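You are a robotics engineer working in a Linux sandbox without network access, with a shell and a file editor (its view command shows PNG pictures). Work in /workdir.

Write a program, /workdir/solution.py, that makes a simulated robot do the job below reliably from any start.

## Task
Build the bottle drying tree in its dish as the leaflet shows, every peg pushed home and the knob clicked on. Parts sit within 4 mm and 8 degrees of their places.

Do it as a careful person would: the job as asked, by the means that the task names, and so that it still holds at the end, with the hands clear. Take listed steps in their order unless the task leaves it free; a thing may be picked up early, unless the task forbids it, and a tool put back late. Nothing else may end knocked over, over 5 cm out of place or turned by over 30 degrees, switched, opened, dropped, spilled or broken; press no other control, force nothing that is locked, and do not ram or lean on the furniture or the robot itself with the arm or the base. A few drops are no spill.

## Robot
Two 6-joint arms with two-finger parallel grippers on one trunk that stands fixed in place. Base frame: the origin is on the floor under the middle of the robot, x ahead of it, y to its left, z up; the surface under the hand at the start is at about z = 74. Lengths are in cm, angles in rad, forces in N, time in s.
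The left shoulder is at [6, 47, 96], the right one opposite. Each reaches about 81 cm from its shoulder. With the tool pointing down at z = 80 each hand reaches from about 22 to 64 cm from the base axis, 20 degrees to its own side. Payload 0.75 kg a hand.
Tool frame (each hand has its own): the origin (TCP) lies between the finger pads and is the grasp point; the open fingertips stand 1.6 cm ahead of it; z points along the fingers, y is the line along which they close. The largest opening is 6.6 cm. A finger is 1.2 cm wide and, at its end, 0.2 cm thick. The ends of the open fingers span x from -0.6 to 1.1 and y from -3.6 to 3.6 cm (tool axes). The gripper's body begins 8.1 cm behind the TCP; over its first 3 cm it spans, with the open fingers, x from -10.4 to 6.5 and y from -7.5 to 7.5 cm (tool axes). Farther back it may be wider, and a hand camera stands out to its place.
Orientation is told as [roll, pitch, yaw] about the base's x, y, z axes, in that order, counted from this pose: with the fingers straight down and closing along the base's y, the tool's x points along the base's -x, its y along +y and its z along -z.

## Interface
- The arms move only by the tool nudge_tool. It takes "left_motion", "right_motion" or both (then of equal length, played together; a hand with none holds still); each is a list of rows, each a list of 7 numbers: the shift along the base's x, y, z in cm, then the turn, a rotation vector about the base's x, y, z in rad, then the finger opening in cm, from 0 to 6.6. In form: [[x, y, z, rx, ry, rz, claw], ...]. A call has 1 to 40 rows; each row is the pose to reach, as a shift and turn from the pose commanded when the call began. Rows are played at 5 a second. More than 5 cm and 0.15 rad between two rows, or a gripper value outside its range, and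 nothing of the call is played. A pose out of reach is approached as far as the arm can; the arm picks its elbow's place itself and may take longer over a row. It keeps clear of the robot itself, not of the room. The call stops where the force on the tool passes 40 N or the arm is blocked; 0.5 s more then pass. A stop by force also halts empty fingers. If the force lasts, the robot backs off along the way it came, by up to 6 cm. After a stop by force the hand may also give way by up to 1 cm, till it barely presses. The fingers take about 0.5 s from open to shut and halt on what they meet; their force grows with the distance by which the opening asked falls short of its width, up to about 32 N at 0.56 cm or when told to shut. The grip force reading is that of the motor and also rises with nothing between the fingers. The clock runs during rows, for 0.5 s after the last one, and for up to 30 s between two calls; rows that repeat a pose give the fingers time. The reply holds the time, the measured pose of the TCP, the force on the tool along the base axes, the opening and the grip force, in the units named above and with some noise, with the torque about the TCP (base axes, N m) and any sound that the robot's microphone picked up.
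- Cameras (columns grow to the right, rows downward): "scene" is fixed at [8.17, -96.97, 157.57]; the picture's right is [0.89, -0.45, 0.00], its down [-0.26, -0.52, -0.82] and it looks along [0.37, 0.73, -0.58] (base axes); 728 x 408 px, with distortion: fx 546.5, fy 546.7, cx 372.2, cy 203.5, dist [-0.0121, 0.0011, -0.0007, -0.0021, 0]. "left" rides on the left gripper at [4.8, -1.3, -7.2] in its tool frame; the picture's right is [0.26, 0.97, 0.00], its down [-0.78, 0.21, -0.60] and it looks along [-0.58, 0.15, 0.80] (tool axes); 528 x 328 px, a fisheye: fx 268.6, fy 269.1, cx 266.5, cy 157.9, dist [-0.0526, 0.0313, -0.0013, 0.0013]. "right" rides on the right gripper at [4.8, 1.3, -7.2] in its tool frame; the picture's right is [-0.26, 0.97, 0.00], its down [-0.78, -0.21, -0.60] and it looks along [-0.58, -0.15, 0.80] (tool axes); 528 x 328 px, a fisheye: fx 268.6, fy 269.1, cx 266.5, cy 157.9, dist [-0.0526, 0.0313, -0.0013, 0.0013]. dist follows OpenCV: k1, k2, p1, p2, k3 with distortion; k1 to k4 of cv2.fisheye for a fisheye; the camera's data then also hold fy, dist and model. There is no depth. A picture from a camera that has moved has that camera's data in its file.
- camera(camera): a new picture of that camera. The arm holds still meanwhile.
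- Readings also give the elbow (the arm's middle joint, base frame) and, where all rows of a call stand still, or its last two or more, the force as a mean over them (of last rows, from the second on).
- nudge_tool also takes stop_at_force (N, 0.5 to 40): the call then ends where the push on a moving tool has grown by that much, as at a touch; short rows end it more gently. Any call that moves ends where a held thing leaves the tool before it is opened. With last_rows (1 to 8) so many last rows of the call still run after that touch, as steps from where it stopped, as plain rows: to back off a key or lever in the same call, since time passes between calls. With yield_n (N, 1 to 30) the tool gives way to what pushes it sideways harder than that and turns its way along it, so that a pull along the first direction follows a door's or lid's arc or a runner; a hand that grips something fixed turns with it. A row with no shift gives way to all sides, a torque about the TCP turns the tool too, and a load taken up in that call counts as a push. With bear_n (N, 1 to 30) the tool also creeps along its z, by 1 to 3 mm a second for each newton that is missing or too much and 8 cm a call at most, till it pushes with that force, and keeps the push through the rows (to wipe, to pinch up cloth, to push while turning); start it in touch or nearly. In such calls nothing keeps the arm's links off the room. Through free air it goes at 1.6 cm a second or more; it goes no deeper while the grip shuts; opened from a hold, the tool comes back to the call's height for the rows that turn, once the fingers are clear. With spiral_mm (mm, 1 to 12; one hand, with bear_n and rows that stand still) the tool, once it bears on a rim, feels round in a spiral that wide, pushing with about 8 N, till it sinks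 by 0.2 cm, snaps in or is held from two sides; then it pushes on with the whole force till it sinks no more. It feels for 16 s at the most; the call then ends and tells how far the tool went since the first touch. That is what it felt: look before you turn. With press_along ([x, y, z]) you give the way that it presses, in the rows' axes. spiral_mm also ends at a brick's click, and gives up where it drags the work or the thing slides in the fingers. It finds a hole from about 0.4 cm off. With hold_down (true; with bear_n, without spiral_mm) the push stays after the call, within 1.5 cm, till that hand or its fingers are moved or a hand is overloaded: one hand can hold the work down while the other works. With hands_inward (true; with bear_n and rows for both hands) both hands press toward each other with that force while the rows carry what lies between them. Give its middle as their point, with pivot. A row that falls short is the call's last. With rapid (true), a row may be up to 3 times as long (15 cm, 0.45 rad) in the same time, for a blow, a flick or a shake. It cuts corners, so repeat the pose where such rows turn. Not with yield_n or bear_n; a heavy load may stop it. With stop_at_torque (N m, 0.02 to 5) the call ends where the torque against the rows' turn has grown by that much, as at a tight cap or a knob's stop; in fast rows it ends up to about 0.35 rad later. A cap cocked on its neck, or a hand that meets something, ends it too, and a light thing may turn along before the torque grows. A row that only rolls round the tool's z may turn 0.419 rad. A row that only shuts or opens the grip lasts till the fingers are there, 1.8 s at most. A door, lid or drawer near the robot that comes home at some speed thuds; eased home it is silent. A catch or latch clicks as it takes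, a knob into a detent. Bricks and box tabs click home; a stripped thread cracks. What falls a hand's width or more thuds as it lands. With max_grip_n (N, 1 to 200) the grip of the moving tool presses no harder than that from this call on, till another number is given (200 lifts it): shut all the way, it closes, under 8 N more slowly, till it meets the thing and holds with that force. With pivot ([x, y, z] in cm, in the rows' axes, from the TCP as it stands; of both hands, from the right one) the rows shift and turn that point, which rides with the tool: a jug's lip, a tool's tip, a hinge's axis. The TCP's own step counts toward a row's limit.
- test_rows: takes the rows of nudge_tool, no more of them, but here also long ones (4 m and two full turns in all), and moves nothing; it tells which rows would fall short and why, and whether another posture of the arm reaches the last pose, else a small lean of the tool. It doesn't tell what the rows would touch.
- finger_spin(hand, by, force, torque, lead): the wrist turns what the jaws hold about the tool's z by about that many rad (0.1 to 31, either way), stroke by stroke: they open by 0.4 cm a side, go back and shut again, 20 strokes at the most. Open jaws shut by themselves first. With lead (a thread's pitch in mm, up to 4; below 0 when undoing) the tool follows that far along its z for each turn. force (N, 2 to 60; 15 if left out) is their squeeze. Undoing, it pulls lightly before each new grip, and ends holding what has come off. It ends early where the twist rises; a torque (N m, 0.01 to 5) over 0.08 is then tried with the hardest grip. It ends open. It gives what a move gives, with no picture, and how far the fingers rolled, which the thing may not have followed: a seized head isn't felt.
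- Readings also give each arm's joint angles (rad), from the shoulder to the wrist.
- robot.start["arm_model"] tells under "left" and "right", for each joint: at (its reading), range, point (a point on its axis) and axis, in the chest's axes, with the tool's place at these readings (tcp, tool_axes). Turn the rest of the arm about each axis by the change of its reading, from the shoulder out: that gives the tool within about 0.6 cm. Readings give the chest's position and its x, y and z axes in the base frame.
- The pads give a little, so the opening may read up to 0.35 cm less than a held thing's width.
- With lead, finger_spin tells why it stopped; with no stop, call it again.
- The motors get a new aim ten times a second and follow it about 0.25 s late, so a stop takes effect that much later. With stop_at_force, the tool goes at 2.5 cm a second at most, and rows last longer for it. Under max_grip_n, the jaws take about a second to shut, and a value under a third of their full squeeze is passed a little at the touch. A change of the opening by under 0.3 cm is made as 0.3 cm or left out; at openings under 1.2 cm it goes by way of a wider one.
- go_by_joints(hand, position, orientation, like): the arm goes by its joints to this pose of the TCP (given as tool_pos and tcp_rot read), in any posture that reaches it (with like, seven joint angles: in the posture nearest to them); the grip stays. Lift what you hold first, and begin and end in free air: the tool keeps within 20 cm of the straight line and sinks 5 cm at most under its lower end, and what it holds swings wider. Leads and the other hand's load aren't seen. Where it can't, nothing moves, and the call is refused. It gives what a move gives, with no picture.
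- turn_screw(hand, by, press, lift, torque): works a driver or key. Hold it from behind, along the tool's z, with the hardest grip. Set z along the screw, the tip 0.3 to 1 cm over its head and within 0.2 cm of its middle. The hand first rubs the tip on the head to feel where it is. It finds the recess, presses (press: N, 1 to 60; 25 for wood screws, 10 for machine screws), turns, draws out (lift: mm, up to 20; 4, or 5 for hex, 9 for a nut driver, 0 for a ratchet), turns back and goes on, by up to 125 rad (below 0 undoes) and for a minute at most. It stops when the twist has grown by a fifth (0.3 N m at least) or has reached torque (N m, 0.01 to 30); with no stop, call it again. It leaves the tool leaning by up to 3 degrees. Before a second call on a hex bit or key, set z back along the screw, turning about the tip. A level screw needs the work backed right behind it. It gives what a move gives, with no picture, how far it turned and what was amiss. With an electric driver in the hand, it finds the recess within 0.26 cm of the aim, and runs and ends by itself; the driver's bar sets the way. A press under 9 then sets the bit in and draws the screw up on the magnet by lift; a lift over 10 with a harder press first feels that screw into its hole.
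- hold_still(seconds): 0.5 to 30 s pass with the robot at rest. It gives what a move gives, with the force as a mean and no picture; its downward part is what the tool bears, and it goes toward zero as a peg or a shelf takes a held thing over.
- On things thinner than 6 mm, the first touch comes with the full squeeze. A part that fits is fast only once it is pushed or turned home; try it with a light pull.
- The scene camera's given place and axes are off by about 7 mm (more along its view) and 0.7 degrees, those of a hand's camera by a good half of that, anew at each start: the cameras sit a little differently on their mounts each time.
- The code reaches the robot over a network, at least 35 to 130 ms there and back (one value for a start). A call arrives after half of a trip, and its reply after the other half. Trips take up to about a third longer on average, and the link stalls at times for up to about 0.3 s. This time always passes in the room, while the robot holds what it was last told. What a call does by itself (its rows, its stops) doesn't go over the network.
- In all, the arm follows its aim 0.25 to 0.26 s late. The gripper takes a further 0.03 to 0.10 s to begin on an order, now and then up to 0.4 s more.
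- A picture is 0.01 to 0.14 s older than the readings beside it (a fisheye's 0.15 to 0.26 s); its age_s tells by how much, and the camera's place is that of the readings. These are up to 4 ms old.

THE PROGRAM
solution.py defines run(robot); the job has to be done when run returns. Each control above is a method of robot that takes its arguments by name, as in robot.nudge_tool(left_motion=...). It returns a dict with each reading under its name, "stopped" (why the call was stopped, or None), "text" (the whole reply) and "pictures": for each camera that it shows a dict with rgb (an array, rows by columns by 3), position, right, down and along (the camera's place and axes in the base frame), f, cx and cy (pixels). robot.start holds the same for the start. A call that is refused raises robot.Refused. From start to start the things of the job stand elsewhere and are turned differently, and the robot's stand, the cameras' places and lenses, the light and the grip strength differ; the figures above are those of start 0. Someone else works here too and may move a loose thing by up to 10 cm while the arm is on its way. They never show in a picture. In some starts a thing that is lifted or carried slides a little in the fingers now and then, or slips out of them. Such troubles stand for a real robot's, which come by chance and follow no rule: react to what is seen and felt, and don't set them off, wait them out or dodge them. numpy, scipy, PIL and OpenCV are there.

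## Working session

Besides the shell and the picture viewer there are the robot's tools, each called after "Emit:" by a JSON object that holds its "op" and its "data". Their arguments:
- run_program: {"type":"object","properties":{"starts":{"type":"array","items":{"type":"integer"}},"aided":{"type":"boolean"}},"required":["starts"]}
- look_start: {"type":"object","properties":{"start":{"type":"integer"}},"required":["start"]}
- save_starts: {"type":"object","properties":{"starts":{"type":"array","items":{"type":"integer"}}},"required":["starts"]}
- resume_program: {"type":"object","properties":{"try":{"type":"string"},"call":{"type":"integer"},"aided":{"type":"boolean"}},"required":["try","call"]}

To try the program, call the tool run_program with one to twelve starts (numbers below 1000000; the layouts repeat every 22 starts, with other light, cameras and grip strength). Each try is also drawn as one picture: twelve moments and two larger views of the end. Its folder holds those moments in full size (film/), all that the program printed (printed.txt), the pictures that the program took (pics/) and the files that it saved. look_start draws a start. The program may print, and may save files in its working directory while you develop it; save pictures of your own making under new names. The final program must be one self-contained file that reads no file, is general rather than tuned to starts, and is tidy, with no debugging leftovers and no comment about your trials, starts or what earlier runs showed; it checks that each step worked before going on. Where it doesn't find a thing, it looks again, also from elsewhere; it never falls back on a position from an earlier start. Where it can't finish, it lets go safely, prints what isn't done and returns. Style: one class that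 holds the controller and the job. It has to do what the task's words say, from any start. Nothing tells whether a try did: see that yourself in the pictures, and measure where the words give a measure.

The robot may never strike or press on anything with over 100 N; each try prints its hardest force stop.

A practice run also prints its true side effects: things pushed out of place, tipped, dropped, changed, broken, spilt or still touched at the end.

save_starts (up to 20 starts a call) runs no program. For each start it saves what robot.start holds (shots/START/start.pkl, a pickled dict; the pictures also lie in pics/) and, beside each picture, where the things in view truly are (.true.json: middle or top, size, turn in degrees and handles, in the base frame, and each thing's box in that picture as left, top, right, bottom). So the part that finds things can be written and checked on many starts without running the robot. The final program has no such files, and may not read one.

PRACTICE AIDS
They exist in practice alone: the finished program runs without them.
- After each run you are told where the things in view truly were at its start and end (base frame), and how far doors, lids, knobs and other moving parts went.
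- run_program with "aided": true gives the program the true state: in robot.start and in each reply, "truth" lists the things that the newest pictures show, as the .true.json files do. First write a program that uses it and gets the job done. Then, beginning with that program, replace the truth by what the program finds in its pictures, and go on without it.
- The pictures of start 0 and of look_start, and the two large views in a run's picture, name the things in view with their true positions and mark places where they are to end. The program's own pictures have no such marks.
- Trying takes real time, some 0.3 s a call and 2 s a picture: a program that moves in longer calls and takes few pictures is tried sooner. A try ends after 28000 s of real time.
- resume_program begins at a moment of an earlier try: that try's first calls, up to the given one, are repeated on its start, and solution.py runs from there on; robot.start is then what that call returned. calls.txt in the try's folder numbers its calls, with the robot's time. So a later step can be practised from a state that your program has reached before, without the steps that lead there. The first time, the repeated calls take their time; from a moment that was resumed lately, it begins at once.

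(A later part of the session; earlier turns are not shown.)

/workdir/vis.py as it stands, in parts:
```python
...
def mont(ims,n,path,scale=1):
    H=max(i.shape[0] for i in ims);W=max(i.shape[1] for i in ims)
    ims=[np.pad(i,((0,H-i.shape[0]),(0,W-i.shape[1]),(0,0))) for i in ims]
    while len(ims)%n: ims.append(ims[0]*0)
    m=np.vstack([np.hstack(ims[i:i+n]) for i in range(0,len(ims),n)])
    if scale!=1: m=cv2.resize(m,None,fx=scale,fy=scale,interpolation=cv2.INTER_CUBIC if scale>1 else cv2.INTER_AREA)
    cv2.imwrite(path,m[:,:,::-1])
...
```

Emit:
{"op": "run_program", "data": {"starts": [13,2,5,17], "aided": true}}

```text
start 13: the program ran to its end; ended at 795 s after 486 calls; force stops 2, the hardest at 41 N; side effects: none; picture: runs/022_start13/film.png
truly, at the start (base frame, cm): bottle tree dish middle [37.0, -1.0, 77.1], turned -90.0 degrees; bottle tree hub middle [39.6, 15.2, 78.5], turned -114.0 degrees; bottle peg middle [26.0, 27.5, 79.1], turned -90.0 degrees; bottle peg middle [34.5, 27.5, 79.1], turned -90.0 degrees; bottle peg middle [43.0, 27.5, 79.1], turned -90.0 degrees; bottle peg middle [26.0, 33.5, 79.1], turned -90.0 degrees; bottle tree hub middle [41.5, -18.5, 78.5], turned -90.0 degrees; bottle peg middle [34.5, 33.5, 79.1], turned -90.0 degrees; bottle peg middle [43.0, 33.5, 79.1], turned -90.0 degrees; bottle peg middle [26.0, -29.5, 79.1], turned -90.0 degrees; bottle peg middle [34.5, -29.5, 79.1], turned -90.0 degrees; bottle tree hub middle [23.4, 18.9, 78.5], turned 15.0 degrees; bottle peg middle [43.0, -29.5, 79.1], turned -90.0 degrees; bottle peg middle [26.0, -35.5, 79.1], turned -90.0 degrees; bottle peg middle [34.5, -35.5, 79.1], turned -90.0 degrees; bottle peg middle [43.0, -35.5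, 79.1], turned -90.0 degrees
truly, at the end (base frame, cm): bottle tree dish middle [37.2, -1.1, 77.1], turned -90.0 degrees; bottle tree hub middle [37.2, -1.0, 81.1], turned 180.0 degrees; bottle peg middle [37.3, 3.6, 82.6], turned 108.0 degrees; bottle peg middle [43.1, 27.5, 79.1], turned -90.0 degrees; bottle peg middle [26.1, 33.5, 79.1], turned -90.0 degrees; bottle tree hub middle [41.5, -18.5, 78.5], turned -90.0 degrees; bottle peg middle [34.6, 33.5, 79.1], turned -90.0 degrees; bottle peg middle [43.1, 33.5, 79.1], turned -90.0 degrees; bottle peg middle [26.0, -29.5, 79.1], turned -90.0 degrees; bottle peg middle [34.5, -29.5, 79.1], turned -90.0 degrees; bottle tree hub middle [23.4, 18.9, 78.5], turned 15.0 degrees; bottle peg middle [37.2, -5.7, 82.6], turned -36.0 degrees; bottle peg middle [26.0, -35.5, 79.1], turned -90.0 degrees; bottle peg middle [34.5, -35.5, 79.1], turned -90.0 degrees; bottle peg middle [43.0, -35.5, 79.1], turned -90.0 degrees; teal stopper cup middle [28.1, -17.9, 77.4], turned -26.0 degrees
Not in place: 2 x hub, 12 x peg, 1 x cup, 1 x knob.

start 2: the program ran to its end; ended at 137 s after 82 calls; force stops 0; side effects: tree hub2 is still touched; picture: runs/022_start2/film.png
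truly, at the start (base frame, cm): bottle tree dish middle [57.1, 4.7, 77.1], turned -91.0 degrees; bottle tree hub middle [59.9, 24.5, 78.5], turned 95.0 degrees; bottle peg middle [46.4, 33.3, 79.1], turned -91.0 degrees; bottle peg middle [54.9, 33.2, 79.1], turned -91.0 degrees; bottle peg middle [63.4, 33.2, 79.1], turned -91.0 degrees; bottle peg middle [46.5, 39.3, 79.1], turned -91.0 degrees; bottle tree hub middle [40.1, -14.1, 78.5], turned -17.0 degrees; bottle peg middle [55.0, 39.2, 79.1], turned -91.0 degrees; bottle peg middle [63.5, 39.2, 79.1], turned -91.0 degrees; bottle peg middle [45.8, -23.7, 79.1], turned -91.0 degrees; bottle peg middle [54.3, -23.8, 79.1], turned -91.0 degrees; bottle tree hub middle [41.4, 22.5, 78.5], turned 115.0 degrees; bottle peg middle [62.8, -23.8, 79.1], turned -91.0 degrees; bottle peg middle [45.8, -29.7, 79.1], turned -91.0 degrees; bottle peg middle [54.3, -29.8, 79.1], turned -91.0 degrees; bottle peg middle [62.8, -29.8, 79.1], turned -91.0 degrees
truly, at the end (base frame, cm): bottle tree dish middle [57.1, 4.7, 77.1], turned -91.0 degrees; bottle tree hub middle [59.9, 24.5, 78.5], turned 95.0 degrees; bottle peg middle [46.4, 33.3, 79.1], turned -91.0 degrees; bottle peg middle [54.9, 33.2, 79.1], turned -91.0 degrees; bottle peg middle [63.4, 33.2, 79.1], turned -91.0 degrees; bottle peg middle [46.5, 39.3, 79.1], turned -91.0 degrees; bottle tree hub middle [57.2, 4.9, 86.7], turned -90.0 degrees; bottle peg middle [55.0, 39.2, 79.1], turned -91.0 degrees; bottle peg middle [63.5, 39.2, 79.1], turned -91.0 degrees; bottle peg middle [45.8, -23.7, 79.1], turned -91.0 degrees; bottle peg middle [54.3, -23.8, 79.1], turned -91.0 degrees; bottle tree hub middle [41.4, 22.5, 78.5], turned 115.0 degrees; bottle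 peg middle [62.8, -23.8, 79.1], turned -91.0 degrees; bottle peg middle [45.8, -29.7, 79.1], turned -91.0 degrees; bottle peg middle [54.3, -29.8, 79.1], turned -91.0 degrees; bottle peg middle [62.8, -29.8, 79.1], turned -91.0 degrees

start 5: the program ran to its end; ended at 791 s after 492 calls; force stops 0; side effects: none; picture: runs/022_start5/film.png
truly, at the start (base frame, cm): bottle tree dish middle [47.3, 0.3, 77.1], turned -90.0 degrees; bottle tree hub middle [51.2, 22.4, 78.5], turned -1.0 degrees; bottle peg middle [36.2, 28.8, 79.1], turned -90.0 degrees; bottle peg middle [44.7, 28.8, 79.1], turned -90.0 degrees; bottle peg middle [53.2, 28.9, 79.1], turned -90.0 degrees; bottle peg middle [36.2, 34.8, 79.1], turned -90.0 degrees; bottle tree hub middle [51.8, -17.1, 78.5], turned -90.0 degrees; bottle peg middle [44.7, 34.8, 79.1], turned -90.0 degrees; bottle peg middle [53.2, 34.9, 79.1], turned -90.0 degrees; bottle peg middle [36.3, -28.2, 79.1], turned -90.0 degrees; bottle peg middle [44.8, -28.2, 79.1], turned -90.0 degrees; bottle tree hub middle [31.5, 17.1, 78.5], turned -41.0 degrees; bottle peg middle [53.3, -28.1, 79.1], turned -90.0 degrees; bottle peg middle [36.3, -34.2, 79.1], turned -90.0 degrees; bottle peg middle [44.8, -34.2, 79.1], turned -90.0 degrees; bottle peg middle [53.3, -34.1, 79.1], turned -90.0 degrees
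truly, at the end (base frame, cm): bottle tree dish middle [46.5, 1.7, 77.1], turned -91.0 degrees; bottle tree hub middle [51.2, 22.4, 78.5], turned -1.0 degrees; bottle peg middle [36.2, 28.8, 79.1], turned -90.0 degrees; bottle peg middle [44.7, 28.8, 79.1], turned -90.0 degrees; bottle peg middle [53.2, 28.9, 79.1], turned -90.0 degrees; bottle peg middle [36.2, 34.8, 79.1], turned -90.0 degrees; bottle tree hub middle [46.6, 1.7, 81.1], turned -91.0 degrees; bottle peg middle [46.6, 6.4, 82.6], turned 142.0 degrees; bottle peg middle [53.2, 34.9, 79.1], turned -90.0 degrees; bottle peg middle [46.5, -2.9, 82.6], turned -70.0 degrees; bottle tree hub middle [31.6, 17.1, 78.5], turned -41.0 degrees; bottle peg middle [53.4, -28.1, 79.1], turned -90.0 degrees; bottle peg middle [36.4, -34.2, 79.1], turned -90.0 degrees; bottle peg middle [44.9, -34.2, 79.1], turned -90.0 degrees; bottle peg middle [53.4, -34.1, 79.1], turned -90.0 degrees; teal stopper cup middle [30.9, -22.1, 77.4], turned 113.0 degrees
Not in place: 2 x hub, 12 x peg, 1 x cup, 1 x knob.

start 17: the program ran to its end; ended at 131 s after 82 calls; force stops 0; side effects: tree hub1 is still touched; picture: runs/022_start17/film.png
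truly, at the start (base frame, cm): bottle tree dish middle [47.0, -11.0, 77.1], turned -90.0 degrees; bottle tree hub middle [44.5, 9.8, 78.5], turned 36.0 degrees; bottle peg middle [36.0, 17.5, 79.1], turned -90.0 degrees; bottle peg middle [44.5, 17.5, 79.1], turned -90.0 degrees; bottle peg middle [53.0, 17.5, 79.1], turned -90.0 degrees; bottle peg middle [36.0, 23.5, 79.1], turned -90.0 degrees; bottle tree hub middle [51.5, -28.5, 78.5], turned -90.0 degrees; bottle peg middle [44.5, 23.5, 79.1], turned -90.0 degrees; bottle peg middle [53.0, 23.5, 79.1], turned -90.0 degrees; bottle peg middle [36.0, -39.5, 79.1], turned -90.0 degrees; bottle peg middle [44.5, -39.5, 79.1], turned -90.0 degrees; bottle tree hub middle [30.6, 3.3, 78.5], turned 48.0 degrees; bottle peg middle [53.0, -39.5, 79.1], turned -90.0 degrees; bottle peg middle [36.0, -45.5, 79.1], turned -90.0 degrees; bottle peg middle [44.5, -45.5, 79.1], turned -90.0 degrees; bottle peg middle [53.0, -45.5, 79.1], turned -90.0 degrees
truly, at the end (base frame, cm): bottle tree dish middle [47.0, -11.0, 77.1], turned -90.0 degrees; bottle tree hub middle [46.6, -11.0, 86.8], turned -1.0 degrees; bottle peg middle [36.0, 17.5, 79.1], turned -90.0 degrees; bottle peg middle [44.5, 17.5, 79.1], turned -90.0 degrees; bottle peg middle [36.0, 23.5, 79.1], turned -90.0 degrees; bottle tree hub middle [51.5, -28.5, 78.5], turned -90.0 degrees; bottle peg middle [44.5, 23.5, 79.1], turned -90.0 degrees; bottle peg middle [53.0, 23.5, 79.1], turned -90.0 degrees; bottle peg middle [36.0, -39.5, 79.1], turned -90.0 degrees; bottle peg middle [44.5, -39.5, 79.1], turned -90.0 degrees; bottle tree hub middle [30.6, 3.3, 78.5], turned 48.0 degrees; bottle peg middle [53.0, -39.5, 79.1], turned -90.0 degrees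; bottle peg middle [36.0, -45.5, 79.1], turned -90.0 degrees; bottle peg middle [44.5, -45.5, 79.1], turned -90.0 degrees; bottle peg middle [53.0, -45.5, 79.1], turned -90.0 degrees; teal stopper cup middle [39.8, -26.6, 77.4], turned -128.0 degrees
```

```bash
cd /workdir; for k in 13 2 5 17; do echo "=== $k"; cat runs/022_start$k/dev.txt | cut -c1-200 | head -70; done
```

```text
=== 13
[30]   gone knob17 glimpsed (61 -9)
[32]   gone peg7 glimpsed (69 -4)
[46] search: unfound [] dish0(37 -1) hub13(41 -19) hub14(40 15) hub15(23 19) cup16(28 -18) knob17(21 5)
[49]   key right -0
[51]   key right -0
[62] assemble@61 l hub14 c0.1 t=102
[75]   press hub14 True from (-0.09 -0.02 1.16) -> 4N (0.00 -0.01 0.20)
[77]   leave 0.22
[80]   seat hub14 (-0.04 -0.00 0.14) (0 0 -0) T(0.2 -0.2 0.1)y-0 
[93] assemble@92 l peg7 c0.1 r peg1 c0.1 t=156
[102]   load right peg1 ['LOADX n132 sh0.52 su2 (0 0 0)(0.00 0.00 0.00)']
[115]   press peg7 True from (-0.00 0.14 1.90)(-0.15 -0.04 1.93) -> 15N (-0.11 0.09 -0.33)(0.11 -0.04 -0.31)
[117]   gone hub13 loose (41 -19)
[118]   leave -0.40 -0.19
[121]   seat peg7 (-0.02 -0.03 0.55) (4 -0 -0) T(0.1 0.2 0.3) PROUD
[122]   seat peg1 (0.01 -0.01 0.28) (1 -1 -0) T(0.0 -0.7 0.2) PROUD
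[124] search: unfound [] dish0(37 -1) hub13(41 -19) hub15(24 19) cup16(28 -18) knob17(21 5)
[124] assemble@122 l peg7 c0.1 r peg1 c0.1 t=214
[137]   got l peg7 off (0.40 0.05 0.07) (0 0 -0) w 1.04
[145]   press peg7 True from (-0.05 -0.04 0.41)(-0.02 -0.11 0.28) -> 24N (-0.13 0.10 -0.44)(-0.09 -0.12 -0.51)
[148]   leave -0.42 -0.50
[151]   seat peg7 (-0.03 0.00 0.61) (0 -2 -0) T(0.1 0.3 0.4) PROUD
[152]   seat peg1 (0.01 -0.01 0.33) (-0 -3 -0) T(-0.0 -0.7 0.2) PROUD
[152] assemble@152 l peg7 c0.1 r peg1 c0.1 t=260
[171]   press peg7 True from (-0.06 0.01 0.55)(-0.02 0.03 0.34) -> 21N (-0.15 0.15 -0.31)(-0.13 -0.09 -0.55)
[173]   gone hub13 loose (41 -19)
[174]   leave -0.29 -0.55
[177]   seat peg7 (-0.02 0.01 0.53) (0 -3 -0) T(0.1 0.1 0.3) PROUD
[178]   seat peg1 (-0.00 -0.02 0.37) (0 -2 -0) T(-0.0 -0.7 0.2) PROUD
[180] search: unfound [] dish0(37 -1) hub13(41 -19) hub15(24 19) cup16(28 -18) knob17(21 5)
[180] assemble@178 l peg7 c0.1 r peg1 c0.1 t=305
[200]   press peg7 True from (-0.04 -0.05 0.44)(-0.04 0.11 0.43) -> 18N (-0.14 0.14 -0.31)(-0.13 -0.14 -0.43)
[203]   leave -0.36 -0.34
[206]   seat peg7 (-0.03 0.01 0.54) (0 -2 -0) T(0.1 0.1 0.3) PROUD
[207]   seat peg1 (-0.00 -0.02 0.34) (0 -2 -0) T(-0.0 -0.7 0.2) PROUD
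[207] assemble@207 l peg7 c0.1 r peg1 c0.1 t=348
[227]   !! stopped in row 4 (right hand): the force on the tool passed its limit at 40 N (the readings are from after the stop); the commanded pose is now the measured one None
[229]   press peg7 None from (-0.05 -0.03 0.50)(-0.01 0.01 0.27) -> 21N (-0.22 0.22 -0.33)(-0.04 -0.19 -0.35)
[231]   gone hub13 loose (41 -19)
[232]   leave -0.38 -0.23
[235]   seat peg7 (-0.03 0.01 0.55) (0 -3 0) T(0.1 0.2 0.3) PROUD
[236]   seat peg1 (-0.00 -0.02 0.37) (-0 -2 -0) T(0.0 -0.7 0.2) PROUD
[236] TROUBLE an arm was stopped on its way step/add_pegs/assemble/press/shake/perform
[240] search: unfound [] dish0(37 -1) hub13(42 -19) hub15(24 19) cup16(28 -18) knob17(21 5)
[240] assemble@236 l peg7 c0.1 r peg1 c0.2 t=399
[260]   press peg7 True from (-0.06 -0.13 0.51)(-0.02 -0.05 0.34) -> 24N (-0.18 0.17 -0.38)(-0.07 -0.18 -0.44)
[263]   leave -0.42 -0.38
[266]   seat peg7 (-0.03 0.00 0.47) (0 -3 -0) T(0.1 0.1 0.2) PROUD
[267]   seat peg1 (0.01 -0.02 0.37) (-0 -2 -0) T(0.1 -0.7 0.2) PROUD
[267] assemble@267 l peg7 c0.1 r peg1 c0.1 t=442
[287]   press peg7 True from (-0.04 -0.16 0.41)(-0.03 0.10 0.40) -> 21N (-0.17 0.11 -0.34)(-0.13 -0.13 -0.51)
[289]   gone hub13 loose (42 -19)
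[290]   leave -0.29 -0.45
[293]   seat peg7 (-0.02 0.02 0.60) (-0 -3 0) T(0.1 0.2 0.3) PROUD
[294]   seat peg1 (-0.02 -0.00 0.31) (-0 -2 -0) T(0.1 -0.7 0.2) PROUD
[296] search: unfound [] dish0(37 -1) hub13(41 -19) hub15(24 19) cup16(28 -18) knob17(21 5)
[296] assemble@294 l peg7 c0.1 r peg1 c0.1 t=488
[315]   press peg7 True from (-0.04 0.05 0.46)(-0.03 0.07 0.38) -> 21N (-0.11 0.13 -0.39)(-0.09 -0.18 -0.48)
[318]   leave -0.41 -0.38
[321]   seat peg7 (-0.01 0.02 0.57) (0 -3 -0) T(0.1 0.2 0.3) PROUD
[322]   seat peg1 (-0.00 -0.02 0.37) (-0 -2 -0) T(0.0 -0.7 0.2) PROUD
[322] assemble@322 l peg7 c0.2 r peg1 c0.2 t=530
[341]   press peg7 True from (-0.05 0.01 0.46)(-0.01 -0.15 0.33) -> 21N (-0.20 0.06 -0.41)(-0.12 -0.12 -0.57)
[344]   leave -0.40 -0.44
[347]   seat peg7 (-0.02 0.01 0.52) (0 -3 -0) T(0.1 0.1 0.3) PROUD
[348]   seat peg1 (-0.01 -0.01 0.38) (-0 -2 -0) T(0.0 -0.7 0.2) PROUD
[348] assemble@348 l peg7 c0.1 r peg1 c0.2 t=570
[367]   press peg7 True from (-0.04 -0.10 0.43)(-0.02 0.17 0.36) -> 21N (-0.19 0.09 -0.43)(-0.18 -0.12 -0.46)
[369]   gone hub13 loose (41 -19)
[370]   leave -0.39 -0.40
=== 2
[24]   gone peg6 glimpsed (65 -33)
[36] search: unfound [] dish0(57 5) hub13(60 25) hub14(40 -14) hub15(42 23) cup16(62 -15) knob17(40 -27)
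[38]   key left -0
[40]   key left -0
[50] assemble@49 r hub14 c1.5 t=80
[54] TROUBLE the dish is not where it was step/add_part/assemble/line_up/sight/expect
[60] search: unfound [] dish0(57 5) hub13(60 24) hub15(42 22) cup16(62 -15) knob17(40 -27)
[62]   key left -0
[64]   key left -0
[64] assemble@64 r hub14 c1.4 t=104
[68] TROUBLE the dish is not where it was step/add_part/assemble/line_up/sight/expect
[74] search: unfound [] dish0(57 5) hub13(60 24) hub15(42 22) cup16(62 -15) knob17(40 -27)
[76]   key left -0
[78]   key left -0
[78] assemble@78 r hub14 c1.4 t=128
[82] TROUBLE the dish is not where it was step/add_part/assemble/line_up/sight/expect
[82] END t=136 real 138 {'hub': 3, 'peg': 12, 'cup': 1, 'knob': 1}
=== 5
[26]   gone knob17 glimpsed (45 30)
[64] search: unfound [] dish0(48 1) hub13(53 -16) hub14(51 23) hub15(32 18) cup16(32 -22) knob17(34 -2)
[66]   key left 1
[68]   key left 1
[78] assemble@77 r hub13 c0.1 t=120
[94]   press hub13 True from (-0.01 0.05 1.52) -> 4N (0.01 0.04 0.22)
[96]   leave 0.15
[99]   seat hub13 (-0.03 -0.02 0.09) (0 -0 -0) T(0.3 0.7 0.0)y0 
[114] move@99 l lean 0.4 by 0 turned -0 (46.7 2.3) T(0.4 0.7 -0.1)y1 true yaws -91 -91
[122]   gone peg11 loose (47 -33)
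[133] search: unfound [] dish0(47 2) hub14(51 23) hub15(32 18) cup16(31 -22) knob17(34 -2)
[133] assemble@126 l peg1 c0.1 r peg7 c0.1 t=217
[156]   press peg1 True from (0.05 -0.04 1.91)(0.19 0.11 2.11) -> 15N (-0.17 0.07 0.01)(0.04 -0.17 0.11)
[159]   leave 0.11 0.05
[162]   seat peg1 (-0.02 -0.01 0.42) (2 -2 -0) T(0.2 1.0 0.2) PROUD
[163]   seat peg7 (0.01 0.00 0.30) (2 -0 -0) T(0.4 0.3 0.2) PROUD
[163] assemble@163 l peg1 c0.1 r peg7 c0.2 t=274
[179]   press peg1 True from (-0.03 -0.07 0.28)(0.01 -0.04 0.23) -> 12N (-0.20 0.12 0.25)(-0.08 -0.18 0.18)
[182]   gone hub14 loose (51 23)
[182]   leave 0.29 0.18
[185]   seat peg1 (-0.02 0.02 0.49) (-0 -2 0) T(0.2 1.2 0.3) PROUD
[186]   seat peg7 (-0.00 -0.00 0.37) (0 -1 -0) T(0.4 0.3 0.3) PROUD
[188] search: unfound [] dish0(47 2) hub14(51 23) hub15(32 18) cup16(31 -22) knob17(34 -2)
[188] assemble@186 l peg1 c0.1 r peg7 c0.2 t=312
[209]   press peg1 True from (-0.02 -0.05 0.33)(-0.00 0.15 0.29) -> 27N (-0.27 0.10 -0.53)(-0.14 -0.11 -0.41)
[212]   leave -0.44 -0.30
[215]   seat peg1 (-0.02 0.02 0.34) (1 -3 -0) T(0.3 1.0 0.2) PROUD
[216]   seat peg7 (0.00 -0.01 0.33) (-0 -1 -0) T(0.4 0.4 0.2) PROUD
[216] assemble@216 l peg1 c0.1 r peg7 c0.2 t=358
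[231]   press peg1 True from (-0.03 -0.00 0.26)(0.00 0.05 0.27) -> 9N (-0.19 0.20 0.23)(-0.10 -0.19 0.19)
[234]   gone hub14 loose (51 23)
[234]   leave 0.24 0.17
[237]   seat peg1 (-0.01 0.03 0.39) (-0 -1 0) T(0.3 1.0 0.2) PROUD
[238]   seat peg7 (0.00 -0.01 0.37) (0 -1 -0) T(0.4 0.3 0.2) PROUD
[240] search: unfound [] dish0(47 2) hub14(51 23) hub15(32 18) cup16(31 -22) knob17(34 -2)
[240] assemble@238 l peg1 c0.1 r peg7 c0.2 t=394
[257]   press peg1 True from (-0.01 0.00 0.28)(0.00 0.16 0.29) -> 15N (-0.11 0.20 0.16)(-0.16 -0.12 0.22)
[260]   leave 0.23 0.18
[263]   seat peg1 (-0.02 0.02 0.37) (1 -2 -0) T(0.3 1.1 0.2) PROUD
[264]   seat peg7 (0.00 -0.01 0.37) (0 -1 0) T(0.4 0.4 0.2) PROUD
[264] assemble@264 l peg1 c0.1 r peg7 c0.2 t=431
[279]   press peg1 True from (-0.02 0.01 0.27)(0.01 -0.05 0.25) -> 9N (-0.09 0.30 0.22)(-0.07 -0.13 0.24)
[282]   gone hub14 loose (51 23)
[282]   leave 0.24 0.24
[285]   seat peg1 (-0.02 0.03 0.41) (0 -1 -0) T(0.2 1.1 0.2) PROUD
[286]   seat peg7 (-0.00 -0.01 0.38) (0 -1 -0) T(0.4 0.3 0.2) PROUD
[288] search: unfound [] dish0(47 2) hub14(51 23) hub15(32 18) cup16(31 -22) knob17(34 -2)
[288] assemble@286 l peg1 c0.1 r peg7 c0.2 t=467
[305]   press peg1 True from (-0.02 -0.06 0.28)(0.00 0.06 0.27) -> 15N (-0.14 0.18 0.21)(-0.12 -0.17 0.25)
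[308]   leave 0.25 0.22
[311]   seat peg1 (-0.02 0.03 0.40) (-0 -1 0) T(0.3 1.1 0.3) PROUD
[312]   seat peg7 (0.00 0.01 0.33) (0 -1 -0) T(0.4 0.4 0.1) PROUD
[312] assemble@312 l peg1 c0.1 r peg7 c0.2 t=504
[327]   press peg1 True from (-0.02 -0.07 0.29)(0.01 -0.07 0.24) -> 9N (-0.13 0.14 0.25)(-0.07 -0.17 0.23)
[330]   gone hub14 loose (51 23)
[330]   leave 0.28 0.23
[333]   seat peg1 (-0.02 0.03 0.38) (-0 -2 -0) T(0.3 1.0 0.1) PROUD
[334]   seat peg7 (0.00 -0.00 0.40) (0 -1 0) T(0.4 0.3 0.2) PROUD
[336] search: unfound [] dish0(47 2) hub14(51 23) hub15(32 18) cup16(31 -22) knob17(34 -2)
[336] assemble@334 l peg1 c0.1 r peg7 c0.2 t=540
[353]   press peg1 True from (-0.03 0.00 0.27)(-0.00 -0.03 0.29) -> 15N (-0.14 0.16 0.21)(-0.12 -0.20 0.21)
[356]   leave 0.27 0.23
[359]   seat peg1 (-0.02 0.02 0.42) (-0 -2 -0) T(0.3 1.0 0.3) PROUD
[360]   seat peg7 (0.00 -0.01 0.40) (-0 -1 0) T(0.4 0.3 0.2) PROUD
[360] assemble@360 l peg1 c0.1 r peg7 c0.2 t=577
[377]   press peg1 True from (-0.03 -0.10 0.30)(0.00 -0.04 0.26) -> 15N (-0.12 0.15 0.17)(-0.12 -0.15 0.19)
[380]   gone hub14 loose (51 23)
[380]   leave 0.25 0.18
[383]   seat peg1 (-0.02 0.03 0.37) (-0 -2 -0) T(0.3 1.0 0.2) PROUD
[384]   seat peg7 (0.01 -0.01 0.38) (0 -1 -0) T(0.3 0.3 0.3) PROUD
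=== 17
[28]   gone peg7 glimpsed (55 -20)
[30]   gone peg8 glimpsed (57 -23)
[36] search: unfound [] dish0(48 -11) hub13(52 -29) hub14(45 10) hub15(31 3) cup16(40 -27) knob17(34 -11)
[38]   key right 1
[40]   key right -0
[50] assemble@49 l hub14 c0.9 t=81
[53]   load left hub14 ['LOAD n459 sh0.79 su15 (0 -0 0)(-0.13 0.28 0.06)']
[54] TROUBLE the dish is not where it was step/add_part/assemble/line_up/sight/expect
[60] search: unfound [] dish0(48 -11) hub13(52 -29) hub15(31 3) cup16(41 -27) knob17(35 -11)
[62]   key right 1
[64]   key right -0
[64] assemble@64 l hub14 c0.9 t=101
[68] TROUBLE the dish is not where it was step/add_part/assemble/line_up/sight/expect
[74] search: unfound [] dish0(48 -11) hub13(52 -29) hub15(31 3) cup16(41 -27) knob17(35 -11)
[76]   key right 1
[78]   key right -0
[78] assemble@78 l hub14 c0.9 t=123
[82] TROUBLE the dish is not where it was step/add_part/assemble/line_up/sight/expect
[82] END t=131 real 134 {'hub': 3, 'peg': 12, 'cup': 1, 'knob': 1}
```

```bash
cd /workdir; grep -E "^\[(53|54)\]" runs/022_start2/det.txt runs/022_start17/det.txt | cut -c1-260; grep -E "^\[(117|121|122|173)\]" runs/022_start13/det.txt | cut -c1-260;  grep -E "^\[(182|122|12[01])\]" runs/022_start5/det.txt | cut -c1-260; python3 - <<'E'
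import cv2,vis
ims=[]
for r,n in (('2',53),('17',53),('13',117),('13',121),('5',182),('5',122)):
    im=cv2.imread(f'runs/022_start{r}/ov/{n:04d}.jpg'); cv2.putText(im,f'{r}:{n}',(8,28),0,1,(0,255,255),2); ims.append(im[...,::-1])
vis.mont(ims,2,'v/a.png',.8)
E
```

```text
runs/022_start2/det.txt:[53]   see r LOAD n430 sh0.76 su2 (-0 -0 0)(-0.14 0.04 0.04) | hub13 n239 sh0.88 r0.9 su2 d0.04 T(0.2 -0.0 -0.0)y0
runs/022_start2/det.txt:[54]   see r LOAD n429 sh0.75 su2 (0 0 0)(0.00 -0.00 0.00) | hub13 n239 sh0.88 r0.9 su1 d0.02 T(0.2 -0.0 -0.0)y-0
runs/022_start2/det.txt:[54]   line_up 
runs/022_start2/det.txt:[54] TROUBLE the dish is not where it was step/add_part/assemble/line_up/sight/expect
runs/022_start2/det.txt:[54]   STEP t=88 real 73
runs/022_start17/det.txt:[53]   load left hub14 ['LOAD n459 sh0.79 su15 (0 -0 0)(-0.13 0.28 0.06)']
runs/022_start17/det.txt:[53]   see l LOAD n459 sh0.79 su15 (0 -0 0)(-0.13 0.28 0.06) | hub13 n258 sh0.86 r1.0 su1 d0.02 T(0.6 -0.1 -0.0)y-0
runs/022_start17/det.txt:[54]   see l LOAD n459 sh0.79 su15 (-0 -0 0)(0.00 0.00 -0.00) | hub13 n258 sh0.85 r1.0 su1 d0.01 T(0.6 -0.1 -0.0)y-0
runs/022_start17/det.txt:[54]   line_up 
runs/022_start17/det.txt:[54] TROUBLE the dish is not where it was step/add_part/assemble/line_up/sight/expect
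runs/022_start17/det.txt:[54]   STEP t=86 real 73
[117]   see l LOAD n67 sh0.70 su2 (-1 -2 0)(-0.17 0.06 -0.00) | dish0 n334 sh0.94 r1.0 su1 d0.05 T(0.1 -0.3 -0.0)y-0 | hub14 n177 sh0.69 r0.8 su2 d0.02 T(0.2 -0.3 -0.0)y-0 | Xhub13 n73 sh0.37 r0.0 su0 d0.00  | -hub13(54 -10) n142 sh0.35 su2
[117]   gone hub13 loose (41 -19)
[121]   see l dish0 n300 sh0.94 r1.0 su1 d0.07 T(0.1 -0.4 -0.0)y-0 | hub14 n322 sh0.68 r0.7 su5 d0.06 T(0.1 -0.4 -0.0)y-1 | +hub13(42 -24) n229 sh0.67 su6
[121]   seat peg7 (-0.02 -0.03 0.55) (4 -0 -0) T(0.1 0.2 0.3) PROUD
[122]   see r dish0 n323 sh0.95 r0.9 su1 d0.06 T(0.1 -0.4 -0.0)y-1 | hub14 n315 sh0.76 r0.7 su1 d0.01 T(0.1 -0.4 -0.0)y-1 | Xpeg7 n35 sh0.46 r0.0 su3 d0.00  | knob17 n50 sh0.96 r0.0 su1 d0.01 
[122]   seat peg1 (0.01 -0.01 0.28) (1 -1 -0) T(0.0 -0.7 0.2) PROUD
[122]   STEP t=210 real 316
[173]   see l LOAD n48 sh0.71 su4 (-0 -1 -0)(-0.24 0.04 -0.06) | dish0 n339 sh0.94 r1.0 su1 d0.05 T(0.2 -0.3 -0.1)y-1 | hub14 n140 sh0.66 r0.8 su2 d0.02 T(0.1 -0.3 -0.0)y-1 | Xhub13 n77 sh0.27 r0.0 su0 d0.00 
[173]   gone hub13 loose (41 -19)
[121]   see l hub14 n153 sh0.89 r0.9 su3 d0.02 T(0.0 0.7 -0.0)y1
[122]   see r Xpeg11 n145 sh0.05 r0.0 su1 d0.00  | dish0 n116 sh0.88 r0.6 su1 d0.01 T(0.4 0.7 -0.1)y1 | cup16 n142 sh0.82 r0.0 su6 d0.02  | -peg11(57 -12) n91 sh0.43 su2
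[122]   gone peg11 loose (47 -33)
[182]   see r LOAD n65 sh0.86 su1 (-0 -0 0)(-0.02 0.08 0.00) | dish0 n346 sh0.93 r1.0 su1 d0.03 T(0.3 0.7 -0.1)y0 | hub13 n197 sh0.77 r0.8 su3 d0.02 T(0.3 0.6 -0.1)y0 | hub15 n139 sh0.79 r1.0 su1 d0.00 T(0.1 0.5 -0.1)y0 | Xhub14 n96 sh0.15 r0.0 su1 d0.00  | -h
[182]   gone hub14 loose (51 23)
[182]   leave 0.29 0.18
```

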